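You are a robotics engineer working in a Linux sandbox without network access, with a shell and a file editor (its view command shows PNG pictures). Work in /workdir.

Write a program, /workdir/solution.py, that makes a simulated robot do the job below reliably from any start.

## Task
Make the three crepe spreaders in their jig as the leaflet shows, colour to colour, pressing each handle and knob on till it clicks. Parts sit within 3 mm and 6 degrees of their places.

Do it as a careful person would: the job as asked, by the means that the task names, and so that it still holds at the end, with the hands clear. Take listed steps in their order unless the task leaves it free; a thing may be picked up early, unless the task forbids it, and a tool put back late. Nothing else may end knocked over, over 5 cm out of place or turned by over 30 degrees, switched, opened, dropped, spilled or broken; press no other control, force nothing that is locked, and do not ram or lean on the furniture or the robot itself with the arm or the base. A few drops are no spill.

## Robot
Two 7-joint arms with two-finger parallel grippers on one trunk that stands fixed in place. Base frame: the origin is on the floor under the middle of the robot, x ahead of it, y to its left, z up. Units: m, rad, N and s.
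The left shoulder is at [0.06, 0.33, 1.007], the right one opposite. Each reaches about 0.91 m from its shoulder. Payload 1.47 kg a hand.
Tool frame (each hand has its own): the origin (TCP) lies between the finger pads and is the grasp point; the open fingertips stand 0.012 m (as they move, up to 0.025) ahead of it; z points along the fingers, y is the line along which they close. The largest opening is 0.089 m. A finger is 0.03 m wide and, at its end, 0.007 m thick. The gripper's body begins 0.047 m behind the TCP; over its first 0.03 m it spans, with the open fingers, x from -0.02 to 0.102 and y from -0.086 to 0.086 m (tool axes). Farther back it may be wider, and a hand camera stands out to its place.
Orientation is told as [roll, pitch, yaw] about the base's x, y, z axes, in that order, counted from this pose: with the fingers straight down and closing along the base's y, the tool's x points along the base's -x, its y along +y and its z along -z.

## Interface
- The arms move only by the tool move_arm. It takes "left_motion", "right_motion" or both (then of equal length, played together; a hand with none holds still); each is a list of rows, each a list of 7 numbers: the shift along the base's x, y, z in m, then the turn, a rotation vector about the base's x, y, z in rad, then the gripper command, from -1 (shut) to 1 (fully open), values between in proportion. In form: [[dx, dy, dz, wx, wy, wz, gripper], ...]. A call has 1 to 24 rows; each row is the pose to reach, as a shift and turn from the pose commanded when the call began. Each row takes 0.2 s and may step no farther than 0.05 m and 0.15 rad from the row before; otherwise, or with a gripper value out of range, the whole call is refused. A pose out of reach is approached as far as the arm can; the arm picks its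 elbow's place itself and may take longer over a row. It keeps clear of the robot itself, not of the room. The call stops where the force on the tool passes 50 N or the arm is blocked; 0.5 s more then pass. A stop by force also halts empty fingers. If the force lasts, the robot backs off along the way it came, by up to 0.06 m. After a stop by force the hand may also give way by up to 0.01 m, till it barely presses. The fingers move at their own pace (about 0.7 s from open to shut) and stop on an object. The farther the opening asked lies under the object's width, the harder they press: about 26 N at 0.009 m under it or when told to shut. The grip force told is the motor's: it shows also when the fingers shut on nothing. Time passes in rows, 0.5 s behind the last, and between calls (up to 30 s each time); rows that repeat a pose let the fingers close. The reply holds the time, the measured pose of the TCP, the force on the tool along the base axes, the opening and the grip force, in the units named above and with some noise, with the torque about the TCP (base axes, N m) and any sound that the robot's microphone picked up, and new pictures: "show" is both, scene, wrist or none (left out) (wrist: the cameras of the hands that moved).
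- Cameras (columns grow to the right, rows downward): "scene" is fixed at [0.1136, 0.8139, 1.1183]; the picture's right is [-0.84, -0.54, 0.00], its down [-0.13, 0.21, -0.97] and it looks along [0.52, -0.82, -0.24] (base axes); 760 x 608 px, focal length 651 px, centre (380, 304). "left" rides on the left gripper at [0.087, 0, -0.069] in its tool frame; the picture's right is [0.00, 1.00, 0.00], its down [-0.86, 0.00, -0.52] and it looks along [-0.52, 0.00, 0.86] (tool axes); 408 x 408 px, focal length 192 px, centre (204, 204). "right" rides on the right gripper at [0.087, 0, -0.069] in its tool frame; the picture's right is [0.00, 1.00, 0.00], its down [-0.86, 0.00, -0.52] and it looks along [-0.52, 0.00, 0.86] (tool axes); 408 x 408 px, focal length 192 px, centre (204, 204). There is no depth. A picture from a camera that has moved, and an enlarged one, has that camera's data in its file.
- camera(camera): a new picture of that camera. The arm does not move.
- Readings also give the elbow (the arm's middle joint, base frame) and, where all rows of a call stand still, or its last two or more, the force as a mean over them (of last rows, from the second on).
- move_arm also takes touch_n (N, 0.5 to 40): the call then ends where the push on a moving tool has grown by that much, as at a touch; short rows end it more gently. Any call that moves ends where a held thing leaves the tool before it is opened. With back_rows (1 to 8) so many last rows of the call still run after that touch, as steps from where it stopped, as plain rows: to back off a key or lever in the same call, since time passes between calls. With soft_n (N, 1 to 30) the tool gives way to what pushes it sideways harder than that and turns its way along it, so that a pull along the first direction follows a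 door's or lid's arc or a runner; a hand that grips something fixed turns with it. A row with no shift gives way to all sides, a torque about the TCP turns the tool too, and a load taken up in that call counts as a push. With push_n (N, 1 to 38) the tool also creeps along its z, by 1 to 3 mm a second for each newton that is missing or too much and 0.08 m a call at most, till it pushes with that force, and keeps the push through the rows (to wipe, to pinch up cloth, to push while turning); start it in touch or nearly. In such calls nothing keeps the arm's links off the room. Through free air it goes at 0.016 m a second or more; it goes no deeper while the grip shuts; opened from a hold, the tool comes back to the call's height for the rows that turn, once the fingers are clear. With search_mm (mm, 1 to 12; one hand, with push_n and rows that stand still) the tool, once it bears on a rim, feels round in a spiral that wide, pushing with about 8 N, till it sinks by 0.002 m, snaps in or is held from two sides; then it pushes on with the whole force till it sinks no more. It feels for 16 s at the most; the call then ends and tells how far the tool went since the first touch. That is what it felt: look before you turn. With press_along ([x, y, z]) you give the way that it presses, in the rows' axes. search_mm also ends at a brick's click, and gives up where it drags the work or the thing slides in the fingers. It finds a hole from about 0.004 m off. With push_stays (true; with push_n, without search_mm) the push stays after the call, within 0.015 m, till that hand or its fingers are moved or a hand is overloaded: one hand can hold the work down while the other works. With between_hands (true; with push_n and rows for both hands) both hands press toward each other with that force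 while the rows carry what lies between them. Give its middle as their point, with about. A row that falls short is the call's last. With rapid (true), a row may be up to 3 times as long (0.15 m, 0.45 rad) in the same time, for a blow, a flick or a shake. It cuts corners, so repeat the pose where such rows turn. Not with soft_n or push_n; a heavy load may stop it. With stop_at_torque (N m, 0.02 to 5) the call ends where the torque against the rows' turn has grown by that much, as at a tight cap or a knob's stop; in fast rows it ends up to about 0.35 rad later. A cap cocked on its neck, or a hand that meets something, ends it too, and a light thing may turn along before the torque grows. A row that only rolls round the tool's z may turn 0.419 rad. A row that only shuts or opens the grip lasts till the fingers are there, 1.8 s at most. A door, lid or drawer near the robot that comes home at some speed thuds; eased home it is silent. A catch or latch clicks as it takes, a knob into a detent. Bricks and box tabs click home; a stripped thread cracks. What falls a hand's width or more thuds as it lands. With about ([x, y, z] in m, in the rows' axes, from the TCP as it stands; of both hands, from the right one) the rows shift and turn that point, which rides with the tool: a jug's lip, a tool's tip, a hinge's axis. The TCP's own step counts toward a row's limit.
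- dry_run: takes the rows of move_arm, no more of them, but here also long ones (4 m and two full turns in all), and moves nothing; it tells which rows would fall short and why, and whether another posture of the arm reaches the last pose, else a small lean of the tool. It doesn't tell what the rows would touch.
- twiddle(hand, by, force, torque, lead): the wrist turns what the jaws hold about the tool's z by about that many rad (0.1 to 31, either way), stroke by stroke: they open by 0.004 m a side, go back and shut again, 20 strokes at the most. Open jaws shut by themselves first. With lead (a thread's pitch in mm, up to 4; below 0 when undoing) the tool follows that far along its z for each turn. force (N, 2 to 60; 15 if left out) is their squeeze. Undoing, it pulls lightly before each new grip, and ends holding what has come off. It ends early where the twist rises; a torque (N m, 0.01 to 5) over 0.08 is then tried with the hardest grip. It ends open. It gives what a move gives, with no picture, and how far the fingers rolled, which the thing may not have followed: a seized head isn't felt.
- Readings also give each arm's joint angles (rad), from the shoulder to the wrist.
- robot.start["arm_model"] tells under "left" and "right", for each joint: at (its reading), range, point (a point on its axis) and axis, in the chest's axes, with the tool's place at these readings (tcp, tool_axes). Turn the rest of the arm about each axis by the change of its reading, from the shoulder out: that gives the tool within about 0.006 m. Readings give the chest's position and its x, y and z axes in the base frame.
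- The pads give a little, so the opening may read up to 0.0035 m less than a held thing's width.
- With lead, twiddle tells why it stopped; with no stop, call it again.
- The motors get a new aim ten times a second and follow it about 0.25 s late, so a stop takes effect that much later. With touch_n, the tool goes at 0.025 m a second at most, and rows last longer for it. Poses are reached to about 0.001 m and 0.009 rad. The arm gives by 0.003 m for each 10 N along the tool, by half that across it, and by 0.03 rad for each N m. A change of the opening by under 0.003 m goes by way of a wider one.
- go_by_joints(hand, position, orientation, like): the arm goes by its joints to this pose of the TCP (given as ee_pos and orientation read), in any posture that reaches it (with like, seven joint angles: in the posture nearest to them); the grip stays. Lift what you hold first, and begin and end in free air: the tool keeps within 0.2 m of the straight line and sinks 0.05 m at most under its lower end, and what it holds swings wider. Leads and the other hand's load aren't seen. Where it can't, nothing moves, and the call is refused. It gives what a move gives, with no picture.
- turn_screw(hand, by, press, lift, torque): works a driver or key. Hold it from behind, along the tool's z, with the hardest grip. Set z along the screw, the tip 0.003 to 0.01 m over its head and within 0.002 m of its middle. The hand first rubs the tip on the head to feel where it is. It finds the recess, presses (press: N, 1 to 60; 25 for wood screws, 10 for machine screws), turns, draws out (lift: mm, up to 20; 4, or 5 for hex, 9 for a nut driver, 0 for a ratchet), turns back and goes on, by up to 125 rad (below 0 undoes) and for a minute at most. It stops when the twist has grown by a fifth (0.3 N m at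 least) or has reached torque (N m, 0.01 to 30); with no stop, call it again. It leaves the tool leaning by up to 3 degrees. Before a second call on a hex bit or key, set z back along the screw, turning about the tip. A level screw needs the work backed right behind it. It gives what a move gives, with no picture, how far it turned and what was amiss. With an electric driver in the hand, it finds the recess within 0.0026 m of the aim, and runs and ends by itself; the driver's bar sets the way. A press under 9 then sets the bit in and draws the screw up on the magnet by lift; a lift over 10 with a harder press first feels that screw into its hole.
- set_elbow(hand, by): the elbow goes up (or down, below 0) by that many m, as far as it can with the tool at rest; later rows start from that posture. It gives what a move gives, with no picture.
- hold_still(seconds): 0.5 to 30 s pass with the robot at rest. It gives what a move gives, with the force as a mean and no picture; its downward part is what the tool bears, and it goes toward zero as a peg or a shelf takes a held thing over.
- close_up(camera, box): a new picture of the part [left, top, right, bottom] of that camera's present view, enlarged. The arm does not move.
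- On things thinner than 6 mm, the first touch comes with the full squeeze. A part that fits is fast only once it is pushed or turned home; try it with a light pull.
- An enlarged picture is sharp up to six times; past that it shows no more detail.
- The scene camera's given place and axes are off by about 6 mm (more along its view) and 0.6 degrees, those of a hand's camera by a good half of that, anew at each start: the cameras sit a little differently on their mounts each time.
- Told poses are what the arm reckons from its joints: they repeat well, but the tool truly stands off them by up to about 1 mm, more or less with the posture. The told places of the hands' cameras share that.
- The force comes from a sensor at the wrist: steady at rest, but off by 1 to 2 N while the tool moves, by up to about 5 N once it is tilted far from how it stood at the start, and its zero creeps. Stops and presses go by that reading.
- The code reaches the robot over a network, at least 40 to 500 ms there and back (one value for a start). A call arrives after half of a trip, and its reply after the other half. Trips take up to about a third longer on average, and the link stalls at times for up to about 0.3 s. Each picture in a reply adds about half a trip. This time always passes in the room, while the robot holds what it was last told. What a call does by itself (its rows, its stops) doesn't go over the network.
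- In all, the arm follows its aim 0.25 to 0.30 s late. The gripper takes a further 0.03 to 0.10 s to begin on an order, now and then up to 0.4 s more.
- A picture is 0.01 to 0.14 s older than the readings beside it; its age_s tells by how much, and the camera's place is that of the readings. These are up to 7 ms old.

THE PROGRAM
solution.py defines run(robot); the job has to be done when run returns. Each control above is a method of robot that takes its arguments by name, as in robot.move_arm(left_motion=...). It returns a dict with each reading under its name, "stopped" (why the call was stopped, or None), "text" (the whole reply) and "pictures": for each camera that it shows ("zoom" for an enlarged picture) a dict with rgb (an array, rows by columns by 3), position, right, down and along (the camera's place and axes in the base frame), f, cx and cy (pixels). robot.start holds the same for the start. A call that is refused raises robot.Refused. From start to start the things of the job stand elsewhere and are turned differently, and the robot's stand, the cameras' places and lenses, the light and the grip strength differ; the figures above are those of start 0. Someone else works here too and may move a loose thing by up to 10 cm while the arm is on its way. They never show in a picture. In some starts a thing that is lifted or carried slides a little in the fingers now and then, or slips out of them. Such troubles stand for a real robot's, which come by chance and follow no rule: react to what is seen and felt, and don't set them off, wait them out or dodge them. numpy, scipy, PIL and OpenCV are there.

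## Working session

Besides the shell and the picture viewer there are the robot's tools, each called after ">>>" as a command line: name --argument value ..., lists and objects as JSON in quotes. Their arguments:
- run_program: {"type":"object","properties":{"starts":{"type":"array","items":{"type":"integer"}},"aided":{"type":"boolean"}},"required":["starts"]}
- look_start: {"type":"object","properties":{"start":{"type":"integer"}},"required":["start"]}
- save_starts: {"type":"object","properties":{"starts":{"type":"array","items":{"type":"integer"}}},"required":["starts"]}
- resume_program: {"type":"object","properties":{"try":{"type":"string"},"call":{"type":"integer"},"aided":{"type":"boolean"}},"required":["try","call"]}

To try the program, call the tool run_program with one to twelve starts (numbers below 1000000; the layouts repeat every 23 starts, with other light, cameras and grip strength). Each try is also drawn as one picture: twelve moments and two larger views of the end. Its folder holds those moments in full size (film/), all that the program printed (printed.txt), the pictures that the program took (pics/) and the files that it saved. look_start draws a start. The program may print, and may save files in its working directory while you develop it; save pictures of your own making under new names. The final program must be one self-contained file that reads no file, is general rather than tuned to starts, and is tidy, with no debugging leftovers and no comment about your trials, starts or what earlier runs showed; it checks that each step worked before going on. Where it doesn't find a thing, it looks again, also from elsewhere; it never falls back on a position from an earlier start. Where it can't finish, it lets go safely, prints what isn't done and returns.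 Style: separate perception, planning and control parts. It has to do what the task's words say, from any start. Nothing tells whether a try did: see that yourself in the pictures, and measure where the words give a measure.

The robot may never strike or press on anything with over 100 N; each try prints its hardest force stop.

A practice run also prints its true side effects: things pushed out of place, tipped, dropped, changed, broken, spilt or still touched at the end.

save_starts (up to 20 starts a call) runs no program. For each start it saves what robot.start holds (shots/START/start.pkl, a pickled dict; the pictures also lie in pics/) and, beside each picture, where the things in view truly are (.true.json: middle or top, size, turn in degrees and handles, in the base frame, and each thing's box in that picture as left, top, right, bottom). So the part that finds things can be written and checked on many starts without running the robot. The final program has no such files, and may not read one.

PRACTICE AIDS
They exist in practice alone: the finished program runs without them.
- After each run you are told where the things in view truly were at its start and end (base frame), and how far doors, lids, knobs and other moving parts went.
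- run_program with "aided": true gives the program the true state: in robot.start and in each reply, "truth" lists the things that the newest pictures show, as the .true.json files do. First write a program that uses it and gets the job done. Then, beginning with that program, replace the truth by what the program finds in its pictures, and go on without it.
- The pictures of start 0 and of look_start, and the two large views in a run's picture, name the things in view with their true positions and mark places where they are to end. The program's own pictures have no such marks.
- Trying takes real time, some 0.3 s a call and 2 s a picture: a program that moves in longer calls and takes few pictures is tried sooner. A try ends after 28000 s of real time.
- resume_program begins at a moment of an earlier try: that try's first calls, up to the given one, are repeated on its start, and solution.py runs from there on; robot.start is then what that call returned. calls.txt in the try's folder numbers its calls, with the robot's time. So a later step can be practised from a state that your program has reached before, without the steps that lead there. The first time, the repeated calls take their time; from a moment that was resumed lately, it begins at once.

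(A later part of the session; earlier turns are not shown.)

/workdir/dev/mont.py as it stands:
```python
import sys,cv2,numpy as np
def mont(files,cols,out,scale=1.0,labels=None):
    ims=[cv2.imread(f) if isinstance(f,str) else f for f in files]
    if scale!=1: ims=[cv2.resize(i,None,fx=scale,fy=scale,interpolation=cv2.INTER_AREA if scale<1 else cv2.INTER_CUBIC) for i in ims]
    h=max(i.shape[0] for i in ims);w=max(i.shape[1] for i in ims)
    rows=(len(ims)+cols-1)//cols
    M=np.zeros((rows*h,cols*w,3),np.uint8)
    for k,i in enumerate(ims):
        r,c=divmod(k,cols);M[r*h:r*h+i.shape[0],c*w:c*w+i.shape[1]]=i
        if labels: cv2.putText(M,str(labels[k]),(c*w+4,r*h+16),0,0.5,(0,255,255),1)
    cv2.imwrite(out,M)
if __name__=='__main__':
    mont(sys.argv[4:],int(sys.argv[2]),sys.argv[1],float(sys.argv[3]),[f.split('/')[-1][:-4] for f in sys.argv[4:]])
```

```bash
cd /workdir; cat src/z_dev.py; ls dev runs; cat dev/seg.sh dev/sh.py dev/res.py dev/vw.py; cat /tmp/extra.py
```

```text
# ---- DEV ONLY ----
import pickle as _pickle, time as _time, traceback as _tb
np.set_printoptions(precision=4, suppress=True, linewidth=250)
_VIEWS = []; _STATE = {'truth': None, 't': 0, 'job': None, 't0': _time.time()}
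_LOG = []; _print = print
def _log(*a): _LOG.append(f"[{_STATE['t']:6.1f}] " + ' '.join(map(str, a)))
def print(*a): _log('PRINT', *a); _print(f"[{_STATE['t']:.0f}]", *a)
def _fs(f): return 'None' if not f else f"p={f.pose[:3,3]} z={f.pose[:3,2].round(3)} yaw={np.degrees(heading_of(f.pose[:3,0])):.1f} sup={f.support:.2f} pnt={f.painted:.2f} n={f.count}"
def _true(th):
    n = {RED: 'short', GREEN: 'medium', BLUE: 'long'}
    if th.colour is None or not _STATE['truth']: return None
    name = f'{COLOURS[th.colour]} handle knob' if th.kind == 'knob' else f'{n[th.colour]} spreader {th.kind}'
    T = _STATE['truth']; T = T['things'] if isinstance(T, dict) and 'things' in T else T
    return next((t for t in T if t['name'] == name), None)
def _err(th, f):
    t = _true(th)
    if not t: return ''
    return f" TRUE c={t['centre']} tilt={t.get('tilt')}" + (f" err={((carry(f.pose, th.middle) - t['centre']) * 1000).round(1)}" if f else '')
class _Spy:
    def __init__(s, robot): s._r = robot; s.start = robot.start; s.Refused = robot.Refused; s.n = 0
    def __getattr__(s, name):
        def call(**kw):
            try: r = getattr(s._r, name)(**kw)
            except s.Refused as e:
                _log('   REFUSED', name, e); raise
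            s.n += 1
            _STATE['t'] = r.get('time', _STATE['t'])
            if r.get('pictures') and r.get('truth'): _STATE['truth'] = r['truth']
            side = kw.get('hand') or ('left' if 'left_motion' in kw else 'right')
            if name == 'dry_run':
                if 'fall short' in r['text']: _log('   DRY', r['text'][:300])
            elif name in ('move_arm', 'go_by_joints'):
                rows = kw.get(side + '_motion')
                opt = {k: v for k, v in kw.items() if k in ('touch_n', 'show', 'search_mm', 'push_n')}
                heard = [l for l in r['text'].split('\n') if 'heard' in l]
                _log(f"   #{s.n} {side[0]} {'J' if rows is None else len(rows)} {'' if rows is None else (np.array(rows[-1][:3]) * 1000).round(1)} {opt or ''} p={r[side + '_ee_pos']} w={r[side + '_width']} F={r[side + '_ft_force']}",
                     *([f"q={np.round(r[side + '_joint angles'], 2)}"] if rows is None or len(rows) > 9 else []), *heard, ('STOP ' + r['stopped'][:110]) if r['stopped'] else '')
            return r
        return call
_View_init = View.__init__
def _vi(self, picture, lens, tool, opening):
    _View_init(self, picture, lens, tool, opening)
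    job = _STATE['job']; self.index = len(_VIEWS)
    hand = next(h for h in job.hands if h.lens is lens); w = job.world
    _VIEWS.append(dict(picture=picture, side=hand.side, lens=lens.error.copy(), tool=tool, opening=opening, t=_STATE['t'], truth=_STATE['truth'],
                       poses={str(t): t.pose for t in (w.jig, w.leaflet, w.stand, *w.parts)}, part=str(hand.part), hold=hand.hold))
View.__init__ = _vi
def _wrap(name, thing_at=0, views_at=1):
    f = globals()[name]
    def g(*a, **k):
        t = _time.time(); r = f(*a, **k)
        _log(f" {name} {a[thing_at]} v{[v.index for v in a[views_at]]} {_fs(r)}{_err(a[thing_at], r)} ({_time.time() - t:.1f}s)")
        return r
    globals()[name] = g
for _n in ('find_upright', 'find_again', 'find_held', 'find_anyhow'):
    if _n in globals(): _wrap(_n)
_fl = find_leaflet
def find_leaflet(views):
    r = _fl(views); _log(' leaflet', None if r is None else (r[:3, 3], round(float(heading_of(r[:3, 0])), 3))); return r
_cal = calibrate
def calibrate(lens, views, jig, boxes):
    r = _cal(lens, views, jig, boxes); _log(' calibrate', [v.index for v in views], lens.error * 1000, r[:3, 3], round(float(heading_of(r[:3, 0])), 4)); return r
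def _ht(T):
    f = np.cross(Z, T[:3, 1]); return np.round([heading_of(f), np.arctan2(T[:3, 2] @ unit(f), -T[2, 2])], 2)
_pick = Planner.pick
def _pk(self, part, *a, **k):
    t = _time.time(); p = _pick(self, part, *a, **k)
    _log(f'PICK {part}', p and (p.arm.side, _ht(part.pose @ p.grip), p.grip[:3, 3], round(p.opening, 3), p.approach.joints.round(2)), f'({_time.time() - t:.1f}s)'); return p
Planner.pick = _pk
def _trace(name):
    f = getattr(Job, name)
    def g(self, *a, **k):
        _log(name.upper(), *[str(x) for x in a if isinstance(x, Thing)]); r = f(self, *a, **k)
        if isinstance(r, (bool, np.bool_)): _log(name.upper(), '->', r)
        return r
    setattr(Job, name, g)
for _n in ('fit_part', 'insert', 'lower', 'press', 'release', 'is_seated', 'recover', 'find', 'bring', 'set_down', 'rearrange', 'inspect'):
    if hasattr(Job, _n): _trace(_n)
_Job_init = Job.__init__
def _ji(self, robot): _Job_init(self, robot); _STATE['job'] = self
Job.__init__ = _ji
_run = run
def run(robot):
    try: _run(_Spy(robot))
    except Exception: print(_tb.format_exc())
    finally:
        _pickle.dump(_VIEWS, open('views.pkl', 'wb')); _log('END real', round(_time.time() - _STATE['t0']), 'cpu', round(_time.process_time()), 'views', len(_VIEWS))
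        open('log.txt', 'w').write('\n'.join(_LOG) + '\n')
dev:
c1.py
g1.py
g2.py
g3.py
geo.py
held.py
jigs.pkl
kin0.py
kp.py
lay.py
lib0.py
lib1.py
load.py
m1.png
m2.png
m3.png
mL.npy
mR.npy
mont.py
p1.py
pl1.py
pl2.py
res.py
seg.sh
sh.py
show.py
summ.py
t.py
vw.py

runs:
002_start1
004_start0
005_start0
006_start0
007_start2
008_start2
009_start2
010_start0
010_start12
010_start17
010_start5
011_start12
011_start24
011_start26
011_start27
011_start29
011_start30
011_start31
011_start32
011_start33
011_start34
011_start36
011_start37
012_start33
#!/bin/bash
# seg.sh RUN t0 t1 [width]
awk -v a=$2 -v b=$3 '{t=substr($0,2,6)+0} t>=a && t<=b' /workdir/runs/$1/log.txt | sed -e 's/array(//g; s/  */ /g; s/{.show.: .wrist.}/LOOK/; s/the force on the tool changed.*/touch/; s/stopped in row//; s/(\(left\|right\) hand)//' | cut -c1-${4:-200}
exec(open('/workdir/dev/vw.py').read())
# sh.py RUN out k i j k ...   (views with model overlay of the world at that time when index has suffix o)
V=loadviews(sys.argv[1]);k=float(sys.argv[2]);ims=[]
for a in sys.argv[3:]:
    v=V[int(a.rstrip('o'))];w=world_at(v)
    kk=k*408/v.rgb.shape[0]
    im=draw(v,[(t.shape,t.pose) for t in w.parts if t.pose is not None],kk) if a.endswith('o') else bgr(v,kk)
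    cv2.putText(im,a,(5,20),0,.7,(0,255,255),2);ims.append(im)
n=max(1,int(1700//ims[0].shape[1]));S=ims[0].shape
ims=[cv2.resize(i,S[1::-1]) for i in ims]
n=min(n,len(ims))
while len(ims)%n: ims.append(np.zeros_like(ims[0]))
cv2.imwrite('/tmp/sh.png',np.vstack([np.hstack(ims[i:i+n]) for i in range(0,len(ims),n)]))
# res.py RUN CALL [script.py]: builds solution.py that restores the job's state at that call
import sys,pickle,re,subprocess,numpy as np,glob
run,call=sys.argv[1],int(sys.argv[2])
log=open(f'/workdir/runs/{run}/log.txt').read()
t=float(re.search(r'\[\s*([\d.]+)\]\s+#%d '%call,log).group(1))
D=pickle.load(open(f'/workdir/runs/{run}/views.pkl','rb'))
d=next((x for x in D if x['t']>=t),D[-1])
lens={x['side']:x['lens'].tolist() for x in D}
poses={k:None if v is None else v.tolist() for k,v in d['poses'].items()}
held=(d['side'],d['part'],d['hold'].tolist()) if d['part']!='None' and d['t']==t else None
s=f'''
_POSES={poses!r}
_LENS={lens!r}
_HELD={held!r}
def _restore(self):
    w=self.world
    for t in (w.jig,w.leaflet,w.stand,*w.parts): t.pose=None if _POSES[str(t)] is None else np.array(_POSES[str(t)])
    for p in w.parts:
        b=w.base_of(p)
        if p.pose is not None and b.pose is not None and p.apart(p.pose,w.seat(p))<0.005: p.fitted=p.clicked=True
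    for h in self.hands:
        h.set_home(w);h.lens.error=np.array(_LENS[h.side]);h.asked=h.opening
        if _HELD and _HELD[0]==h.side:
            h.part=next(p for p in w.parts if str(p)==_HELD[1]);h.hold=np.array(_HELD[2]);h.asked=0;h.part.fitted=False
    for p in w.parts:
        if p.pose is None: p.last_seen=min((h.tool[:3,3] for h in self.hands),key=lambda x:np.linalg.norm(x-w.jig.pose[:3,3]))
    _log('RESTORED',[str(p) for p in w.parts if not p.fitted])
    if _HELD: self.recover()
Job.get_ready=_restore
'''
if len(sys.argv)>3: s+=open(sys.argv[3]).read()
open('/tmp/extra.py','w').write(s)
subprocess.run('cd /workdir; ./build.sh /tmp/extra.py',shell=True)
print('t',t,'view t',d['t'],'held',held and held[:2],'unknown',[k for k,v in poses.items() if v is None])
exec(open('/workdir/dev/load.py').read())
def loadviews(run):
    D=pickle.load(open(glob.glob(f'/workdir/runs/{run}*/views.pkl')[0],'rb'))
    out=[]
    for d in D:
        l=Lens();l.error=d['lens'].copy()
        v=View(d['picture'],l,d['tool'],d['opening']);v.d=d;out.append(v)
    return out
def world_at(v):
    w=World()
    for t in (w.jig,w.leaflet,w.stand,*w.parts): t.pose=v.d['poses'][str(t)]
    return w
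def thing(w,name): return next(t for t in (w.jig,w.leaflet,w.stand,*w.parts) if str(t)==name)
def truth(v,name):
    T=v.d['truth'];T=T['things'] if isinstance(T,dict) and 'things' in T else T
    c,k=name.split();n={'red':'short','green':'medium','blue':'long'}[c]
    nm=f'{c} handle knob' if k=='knob' else f'{n} spreader {k}'
    return next((t for t in T if t['name']==nm),None)
def bgr(v,k=1): return cv2.resize(v.rgb[:,:,::-1].astype(np.uint8),None,fx=k,fy=k,interpolation=cv2.INTER_CUBIC)

_POSES={'jig': [[0.9999794156705989, -0.004537469717892815, 0.004536474804043376, 0.64014020753183], [0.004537589844281151, 0.9999897049551826, -1.618803179602763e-05, 0.07562864160952915], [-0.004536354648127819, 3.677236057613387e-05, 0.999989710014208, 0.7393276209542963], [0.0, 0.0, 0.0, 1.0]], 'leaflet': [[0.9984878812375984, 0.05497227502706788, 0.0, 0.7700000000000001], [-0.05497227502706788, 0.9984878812375984, 0.0, 0.43200000000000083], [0.0, 0.0, 1.0, 0.74], [0.0, 0.0, 0.0, 1.0]], 'stand': [[0.30784278224761386, -0.9514372398734707, 0.0, 0.613249948769842], [0.9514372398734707, 0.30784278224761386, 0.0, -0.1992549989844581], [0.0, 0.0, 1.0, 0.74], [0.0, 0.0, 0.0, 1.0]], 'red bar': [[0.9999941788756698, -0.0031160951615404955, 0.0013900236398918066, 0.6399257780974976], [0.0031160788360164917, 0.9999951449178093, 1.3910344856601682e-05, 0.16101720041380685], [-0.0013900602371709299, -9.578840636809182e-06, 0.9999990338199248, 0.7715554532754535], [0.0, 0.0, 0.0, 1.0]], 'green bar': [[0.9999923531925194, 0.0017327941912352173, 0.0035058495087926353, 0.6393771591420354], [-0.0017339182386890922, 0.999998446325609, 0.0003176065344701247, 0.07529324252795216], [-0.00350529371508586, -0.00032368296219931404, 0.9999938040534607, 0.7712003726792672], [0.0, 0.0, 0.0, 1.0]], 'blue bar':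 [[0.9999399546393855, -0.009973845161772212, 0.004539771852526587, 0.6406727148931518], [0.009973907286367783, 0.9999502593095526, 8.955586482207921e-06, -0.009499246671552844], [-0.004539635362773004, 3.632421481779349e-05, 0.9999896951425671, 0.771324250651719], [0.0, 0.0, 0.0, 1.0]], 'red handle': [[0.9999892223727628, -0.004638810706929053, -0.00019124210631252356, 0.6397186249011154], [0.004638550126514738, 0.9999883424368129, -0.001341209603245167, 0.16139718661995456], [0.00019746149436347037, 0.0013403080620917086, 0.9999990822912076, 0.7712490269441077], [0.0, 0.0, 0.0, 1.0]], 'green handle': [[0.9999923531925194, 0.0017327941912352173, 0.0035058495087926353, 0.6393771591420354], [-0.0017339182386890922, 0.999998446325609, 0.0003176065344701247, 0.07529324252795216], [-0.00350529371508586, -0.00032368296219931404, 0.9999938040534607, 0.7712003726792672], [0.0, 0.0, 0.0, 1.0]], 'blue handle': [[0.9999341276933965, -0.011215031434908502, 0.0024419958969568206, 0.6402555868608173], [0.01121717493125452, 0.9999367106476863, -0.0008658438935285932, -0.009004591520511853], [-0.002432130878134413, 0.0008931791535518944, 0.9999966434795626, 0.7710841332827149], [0.0, 0.0, 0.0, 1.0]], 'red knob': [[0.9999892223727628, -0.004638810706929053, -0.00019124210631252356, 0.639695675848358], [0.004638550126514738, 0.9999883424368129, -0.001341209603245167, 0.16123624146756513], [0.00019746149436347037, 0.0013403080620917086, 0.9999990822912076, 0.8912489168190526], [0.0, 0.0, 0.0, 1.0]], 'green knob': None, 'blue knob': [[0.9999341276933965, -0.011215031434908502, 0.0024419958969568206, 0.6406463062043304], [0.01121717493125452, 0.9999367106476863, -0.0008658438935285932, -0.009143126543476428], [-0.002432130878134413, 0.0008931791535518944, 0.9999966434795626, 0.9310835962394449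], [0.0, 0.0, 0.0, 1.0]]}
_LENS={'left': [0.0017798593938067773, -0.0001543830387589362, 0.00039227044310129633, -0.003561195332910502, -0.0013970889341532343, -0.007183700659347091], 'right': [0.003071649144889293, -0.0016073571774876398, 0.007655434055548443, -0.007986722098841846, 0.0022106733831600256, 0.002447857137719739]}
_HELD=None
def _restore(self):
    w=self.world
    for t in (w.jig,w.leaflet,w.stand,*w.parts): t.pose=None if _POSES[str(t)] is None else np.array(_POSES[str(t)])
    for p in w.parts:
        b=w.base_of(p)
        if p.pose is not None and b.pose is not None and p.apart(p.pose,w.seat(p))<0.005: p.fitted=p.clicked=True
    for h in self.hands:
        h.set_home(w);h.lens.error=np.array(_LENS[h.side]);h.asked=h.opening
        if _HELD and _HELD[0]==h.side:
            h.part=next(p for p in w.parts if str(p)==_HELD[1]);h.hold=np.array(_HELD[2]);h.asked=0;h.part.fitted=False
    for p in w.parts:
        if p.pose is None: p.last_seen=min((h.tool[:3,3] for h in self.hands),key=lambda x:np.linalg.norm(x-w.jig.pose[:3,3]))
    _log('RESTORED',[str(p) for p in w.parts if not p.fitted])
    if _HELD: self.recover()
Job.get_ready=_restore
def _shoot(self):
    self.get_ready();shown=[]
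    for k in range(6):
        vs=self.look_at(_P,0.2,shown)
        if vs:
            h=next(h for h in self.hands if h.lens is vs[0].lens);shown+=vs;h.zoom(vs[0],_P,0.024)
Job.run=_shoot
_P=np.array([0.379,-0.105,0.753])
```

View /workdir/start0/pics/000_scene.png

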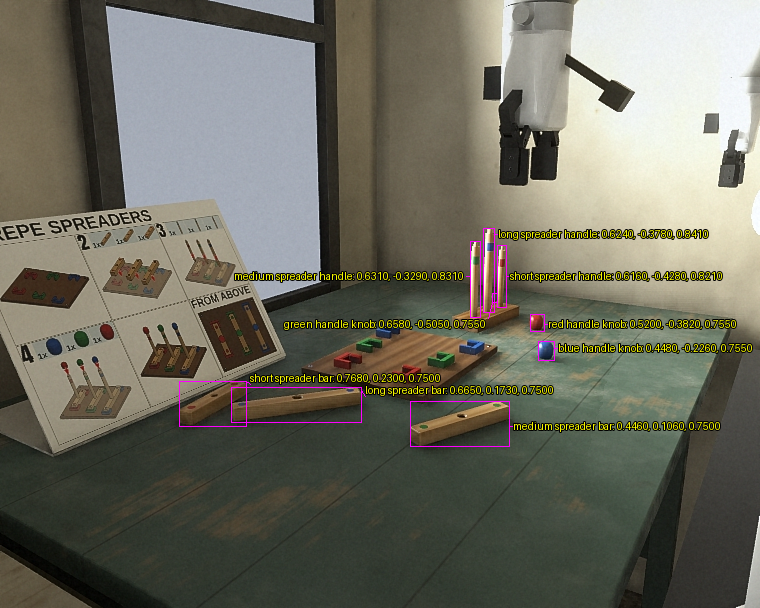

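```bash
cd /workdir; cat dev/load.py; grep -n "knob" runs/011_start26/log.txt | head -5; dev/seg.sh 011_start26 330 400 190 | head -70
```

```text
import glob,pickle,json,sys,time
for _f in sorted(glob.glob('/workdir/src/[a-y]_*.py')): exec(compile(open(_f).read(),_f,'exec'))
sys.path.insert(0,'/workdir/dev')
from mont import mont
np.set_printoptions(precision=4,suppress=True,linewidth=200)
_s=pickle.load(open('/workdir/shots/0/start.pkl','rb'))
_R0=np.diag([-1.,1,-1])
def tool_of(r,side): return pose(r[side+'_ee_pos'],Rotation.from_euler('xyz',r[side+'_orientation']).as_matrix()@_R0)
def told(p): return pose(p['position'],turn(turn_vector(np.column_stack([p['right'],p['down'],p['along']]))))
_M=inverse(tool_of(_s,'left'))@told(_s['pictures']['left'])
def mkview(p,lens,w=0.0888): return View(p,lens,told(p)@inverse(_M),w)
def draw(view,items,k=2,boxes=(),reach=.001):
    im=cv2.resize(view.rgb[:,:,::-1].astype(np.uint8),None,fx=k,fy=k,interpolation=cv2.INTER_CUBIC)
    for shape,at in items:
        e=trace(shape,at,view,reach,Boxes(view.gripper+list(boxes)))
        if e is None: continue
        px=view.project(carry(at,e.points))[0];g=e.found&(np.abs(misfit(e,at))<0.6+0.0005*e.scale)
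        for p,o in zip(px,g): cv2.circle(im,tuple(int(round(x)) for x in (p+.5)*k-.5),1,(255,255,0) if o else (255,0,255),-1)
    return im
def fs(f): return 'None' if f is None else f"p={f.pose[:3,3]} z={f.pose[:3,2].round(3)} yaw={np.degrees(heading_of(f.pose[:3,0])):.1f} sup={f.support:.2f} pnt={f.painted:.2f} n={f.count} sd={(f.spread*1000).round(2)}"
18:[  16.6]  find_upright red knob v[1, 2] p=[ 0.4366 -0.0436  0.74  ] z=[ 0. -0.  1.] yaw=0.3 sup=0.81 pnt=0.74 n=17 TRUE c=[0.435, -0.045, 0.755] tilt=0 err=[ 1.6  1.4 -0.5] (0.8s)
19:[  16.6]  find_upright green knob v[1, 2] p=[ 0.5823 -0.139   0.7401] z=[-0. -0.  1.] yaw=-2.9 sup=0.86 pnt=0.82 n=31 TRUE c=[0.581, -0.143, 0.755] tilt=0 err=[ 1.3  4.  -0.4] (0.4s)
20:[  16.6]  find_upright blue knob v[1, 2] p=[ 0.6126 -0.248   0.74  ] z=[-0.  0.  1.] yaw=3.1 sup=1.00 pnt=0.90 n=18 TRUE c=[0.612, -0.251, 0.755] tilt=0 err=[ 0.6  3.  -0.5] (0.6s)
62:[  93.9]  find_again red knob v[1, 2, 3, 4, 5, 6, 7, 8, 9, 10] p=[ 0.4377 -0.0445  0.7401] z=[ 0. -0.  1.] yaw=9.8 sup=0.89 pnt=0.88 n=130 TRUE c=[0.435, -0.045, 0.755] tilt=0 err=[ 2.7  0.5 -0.4] (0.7s)
63:[  93.9]  find_again green knob v[1, 2, 3, 4, 5, 6, 7, 8, 9, 10] p=[ 0.5833 -0.1425  0.7401] z=[ 0. -0.  1.] yaw=-10.7 sup=0.82 pnt=0.81 n=137 TRUE c=[0.581, -0.143, 0.755] tilt=0 err=[ 2.3  0.5 -0.4] (0.8s)
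[ 331.3] #172 l 12 [ -0.7 0.3 -225.5] p=[0.4364, -0.0426, 0.8346] w=0.0459 F=[0.2, 0.0, -0.3] q=[ 0.49 0.26 0.21 2.51 -0.24 -0.26 0.06] 
[ 332.1] #173 l 1 [0. 0. 0.] LOOK p=[0.4363, -0.0426, 0.8347] w=0.0459 F=[0.2, 0.0, -0.2] 
[ 332.1] find_again red knob v[44] p=[ 0.437 -0.0444 0.7401] z=[-0. -0. 1.] yaw=8.5 sup=1.00 pnt=0.94 n=30 TRUE c=[0.435, -0.045, 0.755] tilt=0 err=[ 2. 0.6 -0.4] (0.0s)
[ 335.4] #174 l 13 [ -0.3 -0.6 -64.8] {'touch_n': 6} p=[0.4359, -0.0437, 0.7696] w=0.0459 F=[0.4, -0.2, -0.1] q=[ 0.56 0.49 0.17 2.48 -0.11 -0.46 -0.1 ] 
[ 336.8] #175 l 2 [0. 0. 0.] p=[0.4359, -0.0437, 0.7696] w=0.0251 F=[0.2, 0.0, -0.2] 
[ 338.2] #176 l 4 [ 0. 0. 40.] p=[0.4355, -0.043, 0.8097] w=0.0251 F=[0.3, -0.2, -0.3] 
[ 339.0] #177 l 1 [0. 0. 0.] LOOK p=[0.4357, -0.0432, 0.8096] w=0.0251 F=[0.4, -0.4, -0.5] 
[ 339.0] find_held red knob v[45] p=[ 0.437 -0.0432 0.7812] z=[ 0. -0.001 1. ] yaw=8.4 sup=1.00 pnt=0.95 n=40 TRUE c=[0.436, -0.043, 0.795] tilt=0 err=[ 1. -0.2 0.7] (0.5s)
[ 339.0] INSERT
[ 339.0] BRING
[ 342.8] #179 l 14 [167.2 213.5 139.1] p=[0.6029, 0.1705, 0.949] w=0.0251 F=[0.2, 0.2, -0.6] q=[-0.13 0.05 0.4 2.34 -0.16 0.1 0.16] 
[ 343.6] #180 l 1 [0. 0. 0.] LOOK p=[0.6027, 0.1702, 0.9487] w=0.0251 F=[0.2, 0.0, -0.6] 
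[ 343.6] find_held red knob v[46] p=[0.605 0.1705 0.9207] z=[0.001 0.007 1. ] yaw=44.9 sup=0.93 pnt=0.88 n=37 TRUE c=[0.603, 0.17, 0.934] tilt=0 err=[2. 0.6 1.2] (0.4s)
[ 343.6] find_again red handle v[46, 47] None TRUE c=[0.64, 0.16, 0.831] tilt=0 (0.1s)
[ 346.5] #182 l 9 [ 37.7 -9.8 -13.5] {'touch_n': 6} p=[0.6409, 0.16, 0.9357] w=0.0251 F=[-0.1, 0.1, -0.4] 
[ 347.3] #183 l 1 [0. 0. 0.] LOOK p=[0.6406, 0.1601, 0.9353] w=0.0251 F=[0.1, 0.4, -0.6] 
[ 347.3] find_held red knob v[48] p=[0.6428 0.1602 0.9078] z=[-0.003 0.009 1. ] yaw=44.9 sup=0.87 pnt=0.82 n=33 TRUE c=[0.641, 0.16, 0.92] tilt=0 err=[1.8 0.3 2.3] (0.2s)
[ 347.3] LOWER
[ 350.4] #184 l 3 [0. 0. 0.] {'push_n': 14, 'search_mm': 4} p=[0.6409, 0.1587, 0.9212] w=0.0251 F=[-0.4, -0.1, 0.4] heard: snap STOP  3 : it sank and bears again, or is held from two sides; 
[ 350.4] LOWER -> True
[ 350.4] RELEASE
[ 351.6] #185 l 2 [0. 0. 0.] p=[0.6417, 0.1594, 0.9211] w=0.0465 F=[0.3, 0.0, -0.2] 
[ 353.4] #186 l 6 [ 0. 0. 65.] p=[0.6412, 0.1586, 0.9856] w=0.0465 F=[0.0, 0.2, -0.5] 
[ 354.2] #187 l 1 [0. 0. 0.] LOOK p=[0.6412, 0.1581, 0.9858] w=0.0465 F=[0.1, 0.2, -0.4] 
[ 354.2] IS_SEATED red knob
[ 354.2] IS_SEATED -> True
[ 354.2] FIT_PART green knob
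[ 354.2] PICK green knob ('right', [0.34, 0.65]), [-0.0014, -0.0008, 0.0299]), 0.046, [ 0.49, -0.16, -0.14, 2.22, -0.06, 0.43, 0.05])) (1.1s)
[ 356.7] #189 l 4 [ 0. 0. 74.2] p=[0.6417, 0.1581, 1.0603] w=0.0465 F=[0.0, 0.2, -0.2] 
[ 359.0] #190 l J p=[0.4713, 0.419, 1.0793] w=0.0465 F=[-0.1, 0.5, -0.1] q=[-0.16 -0.51 -0.05 2.34 -0.02 0.91 0. ] 
[ 360.6] #191 r J p=[0.5816, -0.1431, 1.0601] w=0.0369 F=[2.6, 1.5, 1.4] q=[ 0.49 -0.16 -0.14 2.22 -0.07 0.43 0.06] 
[ 363.6] #192 r 12 [ 0.1 0. -225.2] p=[0.5817, -0.143, 0.834] w=0.0459 F=[2.8, 1.6, 1.4] q=[ 0.34 0.31 0.01 2.43 0.04 -0.25 -0.02] 
[ 364.4] #193 r 1 [0. 0. 0.] LOOK p=[0.5816, -0.1432, 0.835] w=0.0459 F=[2.8, 1.5, 1.3] 
[ 364.4] find_again green knob v[50] p=[ 0.5837 -0.1419 0.7401] z=[ 0. -0. 1.] yaw=-15.0 sup=1.00 pnt=0.94 n=30 TRUE c=[0.581, -0.143, 0.755] tilt=0 err=[ 2.7 1.1 -0.4] (0.0s)
[ 367.8] #194 r 14 [ 0.5 0.9 -65.1] {'touch_n': 6} p=[0.5827, -0.1425, 0.7703] w=0.0459 F=[2.5, 1.5, 1.4] q=[ 0.4 0.52 0.01 2.38 0.22 -0.41 -0.09] 
[ 369.2] #195 r 2 [0. 0. 0.] p=[0.5828, -0.1425, 0.7702] w=0.0251 F=[2.6, 1.7, 1.2] 
[ 370.6] #196 r 4 [ 0. 0. 40.] p=[0.582, -0.1417, 0.8096] w=0.0251 F=[2.4, 1.6, 1.2] 
[ 371.4] #197 r 1 [0. 0. 0.] LOOK p=[0.5821, -0.1422, 0.8096] w=0.0251 F=[2.5, 1.8, 1.2] 
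[ 371.4] find_held green knob v[51] p=[ 0.5834 -0.1413 0.7802] z=[-0.008 -0.002 1. ] yaw=-15.0 sup=0.89 pnt=0.85 n=34 TRUE c=[0.581, -0.142, 0.794] tilt=1 err=[2.3 0.7 0.7] (0.2s)
[ 371.4] INSERT
[ 371.4] BRING
[ 376.9] #199 r 22 [ 18. 217.1 159.9] p=[0.6005, 0.0748, 0.9694] w=0.0251 F=[2.7, 1.6, 0.9] q=[ 1.48 0.58 -0.9 1.72 0.02 0.55 0.77] 
[ 377.7] #200 r 1 [0. 0. 0.] LOOK p=[0.6006, 0.0748, 0.9697] w=0.0251 F=[2.7, 1.7, 0.9] 
[ 377.7] find_held green knob v[52] p=[0.6021 0.0755 0.9413] z=[-0.008 0.004 1. ] yaw=-30.2 sup=0.79 pnt=0.76 n=31 TRUE c=[0.599, 0.075, 0.954] tilt=0 err=[2.9 0.5 1.8] (0.4s)
[ 377.7] find_again green handle v[52, 53] p=[0.6422 0.0754 0.772 ] z=[ 0. -0. 1.] yaw=-0.4 sup=0.72 pnt=0.00 n=96 TRUE c=[0.64, 0.074, 0.841] tilt=0 err=[ 2.2 1.3 -0. ] (0.1s)
[ 380.6] #202 r 9 [ 40.4 -0.3 -14.3] {'touch_n': 6} p=[0.6407, 0.0745, 0.9554] w=0.0251 F=[2.6, 1.6, 0.6] 
[ 381.4] #203 r 1 [0. 0. 0.] LOOK p=[0.6406, 0.0743, 0.9556] w=0.0251 F=[2.5, 1.8, 0.6] 
[ 381.4] find_held green knob v[54] p=[0.6417 0.0755 0.927 ] z=[-0.003 -0.001 1. ] yaw=-30.2 sup=0.85 pnt=0.81 n=34 TRUE c=[0.639, 0.075, 0.94] tilt=1 err=[2.7 0.5 1.5] (0.3s)
[ 381.4] LOWER
[ 384.4] #204 r 3 [0. 0. 0.] {'push_n': 14, 'search_mm': 4} p=[0.6412, 0.076, 0.942] w=0.0251 F=[2.0, 1.4, 1.8] heard: snap STOP  3 : it sank and bears again, or is held from two sides; the 
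[ 384.4] LOWER -> True
[ 384.4] RELEASE
[ 385.6] #205 r 2 [0. 0. 0.] p=[0.6414, 0.0761, 0.9419] w=0.0465 F=[2.5, 1.5, 0.6] 
[ 387.4] #206 r 6 [ 0. 0. 65.] p=[0.6414, 0.0758, 1.0066] w=0.0465 F=[2.7, 1.6, 0.8] 
[ 388.2] #207 r 1 [0. 0. 0.] LOOK p=[0.6415, 0.076, 1.0065] w=0.0465 F=[2.7, 1.5, 0.9] 
[ 388.2] IS_SEATED green knob
[ 388.2] IS_SEATED -> True
[ 388.2] FIT_PART blue knob
[ 388.2] PICK blue knob ('right', [0.08, 0.65]), [-0.0016, 0. , 0.0299]), 0.046, [ 0.93, -0.2 , -0.76, 2.19, -0.39, 0.46, 0.35])) (1.2s)
[ 390.8] #209 r 4 [ 0. 0. 53.5] p=[0.6421, 0.0761, 1.0601] w=0.0465 F=[2.6, 1.6, 0.7] 
[ 393.3] #210 r J p=[0.6132, -0.2495, 1.0601] w=0.0465 F=[2.7, 1.7, 1.0] q=[ 0.88 -0.18 -0.71 2.2 -0.37 0.46 0.35] 
[ 397.1] #211 r 12 [ -0.5 -0.3 -225.3] p=[0.6123, -0.251, 0.8348] w=0.0465 F=[2.4, 1.5, 0.7] q=[ 0.24 0.32 -0.03 2.4 0.3 -0.24 -0.18] 
[ 397.9] #212 r 1 [0. 0. 0.] LOOK p=[0.6123, -0.2507, 0.835] w=0.0465 F=[2.6, 1.6, 0.9] 
[ 397.9] find_again blue knob v[56] p=[ 0.6144 -0.2496 0.74 ] z=[-0. -0. 1.] yaw=0.9 sup=1.00 pnt=0.94 n=30 TRUE c=[0.612, -0.251, 0.755] tilt=0 err=[ 2.4 1.4 -0.5] (0.0s)
```

```bash
cd /workdir; for r in 31 32 33; do echo == $r; grep PRINT runs/011_start$r/log.txt | cut -c1-150; done; dev/seg.sh 011_start32 370 470 180 | grep -n "" | sed -n 1,60p
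```

```text
== 31
[ 464.6] PRINT blue knob: it slipped out
[ 482.3] PRINT blue knob: no grasp was found
[ 500.3] PRINT blue knob: no grasp was found
[ 520.1] PRINT blue knob: no grasp was found
[ 540.8] PRINT blue knob: no grasp was found
[ 561.5] PRINT blue knob: no grasp was found
[ 581.2] PRINT blue knob: no grasp was found
[ 601.4] PRINT blue knob: no grasp was found
[ 608.6] PRINT Not done: blue knob
== 32
[ 494.7] PRINT red knob: it can't be put there as it is held
[ 573.3] PRINT red knob: it is no longer there
[ 617.7] PRINT red knob: it is no longer there
[ 753.8] PRINT red knob: no grasp was found
[ 827.6] PRINT red knob: it is no longer there
[ 890.2] PRINT red knob: it is no longer there
[ 957.6] PRINT red knob: it is no longer there
[1002.6] PRINT red knob: it is no longer there
[1008.4] PRINT Not done: red knob
== 33
[ 137.1] PRINT red bar: it slipped out
[ 451.4] PRINT green knob: it slipped out
[ 469.1] PRINT green knob: no grasp was found
[ 513.4] PRINT green knob: it slipped out
[ 742.5] PRINT green knob: it didn't go in
[ 780.0] PRINT green knob: no grasp was found
[ 798.9] PRINT green knob: no grasp was found
[ 818.4] PRINT green knob: no grasp was found
[ 838.8] PRINT green knob: no grasp was found
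[ 846.4] PRINT Not done: green knob
1:[ 370.5] #187 l J p=[0.6561, -0.1302, 1.0602] w=0.0422 F=[0.5, 0.5, 0.3] q=[ 0.22 0.53 0.45 1.74 -0.32 -0.22 0.03] 
2:[ 373.2] #188 l 10 [ -0.3 0.5 -193.3] p=[0.6557, -0.1293, 0.867] w=0.0343 F=[0.1, 0.4, 0.3] q=[ 0.44 0.89 0.18 1.73 -0.29 -0.61 0. ] 
3:[ 374.1] #189 l 1 [0. 0. 0.] LOOK p=[0.6558, -0.1291, 0.8672] w=0.0343 F=[0.2, 0.6, 0.3] 
4:[ 374.1] find_again green handle v[43] p=[ 0.7024 -0.1772 0.7623] z=[-0.002 0.001 1. ] yaw=-8.0 sup=0.81 pnt=0.85 n=97 TRUE c=[0.702, -0.177, 0.831] tilt=0 err=[ 0.2 -0.1 0.3] (0.0
5:[ 377.7] #190 l 14 [ 42.3 -42.5 -26.9] {'touch_n': 6} p=[0.6983, -0.1719, 0.8398] w=0.0343 F=[0.3, 0.4, 0.4] q=[ 0.26 1.2 0.46 1.3 -0.67 -0.36 0.04] 
6:[ 379.1] #191 l 2 [0. 0. 0.] p=[0.6984, -0.1718, 0.8402] w=0.0145 F=[0.2, 0.4, 0.5] 
7:[ 380.6] #192 l 4 [ 0. 0. 40.] p=[0.6979, -0.1715, 0.8802] w=0.0145 F=[0.4, 0.5, 0.4] 
8:[ 381.5] #193 l 1 [0. 0. 0.] LOOK p=[0.698, -0.1716, 0.8802] w=0.0145 F=[0.4, 0.6, 0.3] 
9:[ 381.5] find_held green handle v[44] p=[ 0.702 -0.1763 0.8014] z=[ 0.004 -0.005 1. ] yaw=-7.9 sup=0.88 pnt=0.79 n=92 TRUE c=[0.702, -0.176, 0.871] tilt=0 err=[ 0.3 -0.7 -0.6] (0.4
10:[ 381.5] INSERT
11:[ 381.5] BRING
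12:[ 384.9] #195 l 10 [-86.8 202.4 9.8] p=[0.6114, 0.0307, 0.89] w=0.0145 F=[0.1, 0.4, 0.0] q=[ 0.78 0.59 -0.12 2.24 0.49 -0.83 -0.1 ] 
13:[ 385.9] #196 l 1 [0. 0. 0.] LOOK p=[0.6114, 0.0304, 0.8898] w=0.0145 F=[0.3, 0.5, -0.1] 
14:[ 385.9] find_held green handle v[45] p=[0.6186 0.0288 0.8113] z=[-0.003 -0.001 1. ] yaw=29.9 sup=0.83 pnt=0.72 n=85 TRUE c=[0.618, 0.029, 0.881] tilt=0 err=[ 0.5 -0.3 -0.7] (0.4s)
15:[ 385.9] find_again green bar v[45, 46] p=[0.6404 0.0251 0.7713] z=[ 0.003 -0.001 1. ] yaw=-0.1 sup=1.00 pnt=0.86 n=30 TRUE c=[0.64, 0.025, 0.762] tilt=0 err=[ 0.4 0.1 -0.7] (0.1s)
16:[ 388.7] #198 l 7 [ 22.2 -3.7 -22.9] {'touch_n': 6} p=[0.6338, 0.0272, 0.8672] w=0.0145 F=[0.4, 0.4, 0.0] 
17:[ 389.6] #199 l 1 [0. 0. 0.] LOOK p=[0.6334, 0.0271, 0.8671] w=0.0145 F=[0.4, 0.4, 0.0] 
18:[ 389.6] find_held green handle v[47] p=[0.6399 0.0252 0.7881] z=[ 0.001 -0.001 1. ] yaw=29.9 sup=0.86 pnt=0.73 n=89 TRUE c=[0.64, 0.026, 0.858] tilt=0 err=[ 0. -0.8 -0.9] (0.4s)
19:[ 389.6] LOWER
20:[ 392.7] #200 l 3 [0. 0. 0.] {'push_n': 14, 'search_mm': 4} p=[0.6338, 0.0268, 0.8502] w=0.0145 F=[0.1, 0.6, 1.1] heard: snap STOP  3 : it sank and bears again, or is held from two
21:[ 392.7] LOWER -> True
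22:[ 392.7] RELEASE
23:[ 394.1] #201 l 2 [0. 0. 0.] p=[0.6338, 0.0268, 0.8502] w=0.0347 F=[0.4, 0.4, 0.3] 
24:[ 396.0] #202 l 6 [-57.2 15.3 26.7] p=[0.5763, 0.0423, 0.8771] w=0.0347 F=[0.2, 0.4, 0.3] 
25:[ 396.9] #203 l 1 [0. 0. 0.] LOOK p=[0.5764, 0.0425, 0.8768] w=0.0347 F=[0.5, 0.4, 0.3] 
26:[ 396.9] IS_SEATED green handle
27:[ 396.9] IS_SEATED -> True
28:[ 396.9] FIT_PART blue handle
29:[ 396.9] PICK blue handle ('right', [0.16, 1.31]), [-0.007 , -0.0019, 0.087 ]), 0.037, [ 0.14, 0.14, 0.03, 2.4 , 0.01, -0.71, -0.01])) (1.7s)
30:[ 401.0] #205 l 9 [ 0. 0. 183.2] p=[0.5765, 0.0419, 1.0604] w=0.0347 F=[0.5, 0.4, 0.1] 
31:[ 403.7] #206 l J p=[0.4702, 0.4202, 1.0806] w=0.0347 F=[0.5, 0.1, -0.5] q=[-0.15 -0.51 -0.06 2.34 -0.03 0.92 0. ] 
32:[ 406.4] #207 r J p=[0.661, -0.2307, 1.0596] w=0.0327 F=[-0.4, 2.1, 1.2] q=[ 0.06 0.14 0.12 2.4 0.02 -0.7 -0.03] 
33:[ 409.1] #208 r 10 [ 0.1 0.3 -193.7] p=[0.661, -0.2299, 0.8665] w=0.037 F=[-0.3, 2.1, 1.1] q=[ 0.14 0.74 0.03 2.29 0. -1.2 -0.02] 
34:[ 410.0] #209 r 1 [0. 0. 0.] LOOK p=[0.661, -0.2299, 0.8668] w=0.037 F=[-0.4, 2.2, 1.2] 
35:[ 410.0] find_again blue handle v[49] p=[ 0.7305 -0.2209 0.7619] z=[-0.007 0.002 1. ] yaw=-14.3 sup=0.96 pnt=0.91 n=144 TRUE c=[0.729, -0.219, 0.841] tilt=0 err=[ 1. -1.7 -0.1] (0.
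36:[ 413.4] #210 r 13 [ 62. 7.3 -18. ] {'touch_n': 6} p=[0.7232, -0.223, 0.8479] w=0.037 F=[-0.2, 2.3, 1.5] q=[ 0.06 0.88 0.02 2.02 -0.21 -1.07 0.03] 
37:[ 414.8] #211 r 2 [0. 0. 0.] p=[0.7231, -0.2231, 0.8477] w=0.0165 F=[-0.3, 2.1, 1.6] 
38:[ 416.3] #212 r 4 [ 0. 0. 40.] p=[0.7227, -0.223, 0.888] w=0.0165 F=[-0.2, 2.1, 1.4] 
39:[ 417.2] #213 r 1 [0. 0. 0.] LOOK p=[0.7229, -0.2229, 0.888] w=0.0165 F=[-0.2, 2.2, 1.2] 
40:[ 417.2] find_held blue handle v[50] p=[ 0.7304 -0.2232 0.7999] z=[0.016 0.011 1. ] yaw=0.8 sup=0.79 pnt=0.88 n=131 TRUE c=[0.729, -0.221, 0.881] tilt=1 err=[ 2.6 -1.4 -2.1] (0.7s)
41:[ 417.2] INSERT
42:[ 417.2] BRING
43:[ 420.4] #215 r 9 [-114.5 155.1 11.4] p=[0.6083, -0.068, 0.8992] w=0.0165 F=[-0.1, 2.2, 1.3] 
44:[ 421.3] #216 r 1 [0. 0. 0.] LOOK p=[0.6088, -0.0678, 0.8996] w=0.0165 F=[-0.1, 2.2, 1.2] 
45:[ 421.3] find_held blue handle v[51] p=[ 0.6183 -0.0674 0.8122] z=[-0.005 0.006 1. ] yaw=-0.0 sup=0.87 pnt=0.87 n=145 TRUE c=[0.615, -0.066, 0.893] tilt=0 err=[ 2.9 -0.9 -1.8] (0.5
46:[ 421.3] find_again blue bar v[51, 52] p=[ 0.6411 -0.0619 0.7715] z=[ 0.003 -0.001 1. ] yaw=-0.0 sup=1.00 pnt=0.00 n=26 TRUE c=[0.641, -0.06, 0.762] tilt=0 err=[ 0.1 -1.9 -0.5] (0.
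47:[ 424.2] #218 r 7 [ 23.5 4.9 -23.6] {'touch_n': 6} p=[0.6323, -0.0627, 0.8758] w=0.0165 F=[0.0, 2.3, 1.4] 
48:[ 425.1] #219 r 1 [0. 0. 0.] LOOK p=[0.6321, -0.0626, 0.8759] w=0.0165 F=[-0.1, 2.3, 1.3] 
49:[ 425.1] find_held blue handle v[53] p=[ 0.6403 -0.0621 0.7886] z=[ 0.007 -0. 1. ] yaw=-0.1 sup=0.91 pnt=0.87 n=152 TRUE c=[0.638, -0.061, 0.869] tilt=1 err=[ 2.9 -1.1 -1.4] (0.5s)
50:[ 425.1] LOWER
51:[ 428.6] #220 r 3 [0. 0. 0.] {'push_n': 14, 'search_mm': 4} p=[0.6328, -0.0627, 0.8577] w=0.0165 F=[0.2, 2.2, 3.3] heard: snap STOP  3 : it sank and bears again, or is held from tw
52:[ 428.6] LOWER -> True
53:[ 428.6] RELEASE
54:[ 430.2] #221 r 2 [0. 0. 0.] p=[0.6328, -0.0627, 0.8577] w=0.037 F=[-0.3, 2.0, 1.7] 
55:[ 432.1] #222 r 6 [-60.8 -16.3 16.2] p=[0.5718, -0.0791, 0.874] w=0.037 F=[-0.2, 2.1, 1.6] 
56:[ 433.0] #223 r 1 [0. 0. 0.] LOOK p=[0.5722, -0.0792, 0.8738] w=0.037 F=[-0.2, 2.3, 1.6] 
57:[ 433.0] IS_SEATED blue handle
58:[ 433.0] IS_SEATED -> False
59:[ 433.0] FIT_PART red knob
60:[ 433.0] PICK red knob ('right', [-0.53, 0.53]), [-0.0014, 0.0008, 0.0299]), 0.046, [ 1.88, 0.81, -2.26, 2.37, 0.73, 0.88, -0.21])) (1.1s)
```

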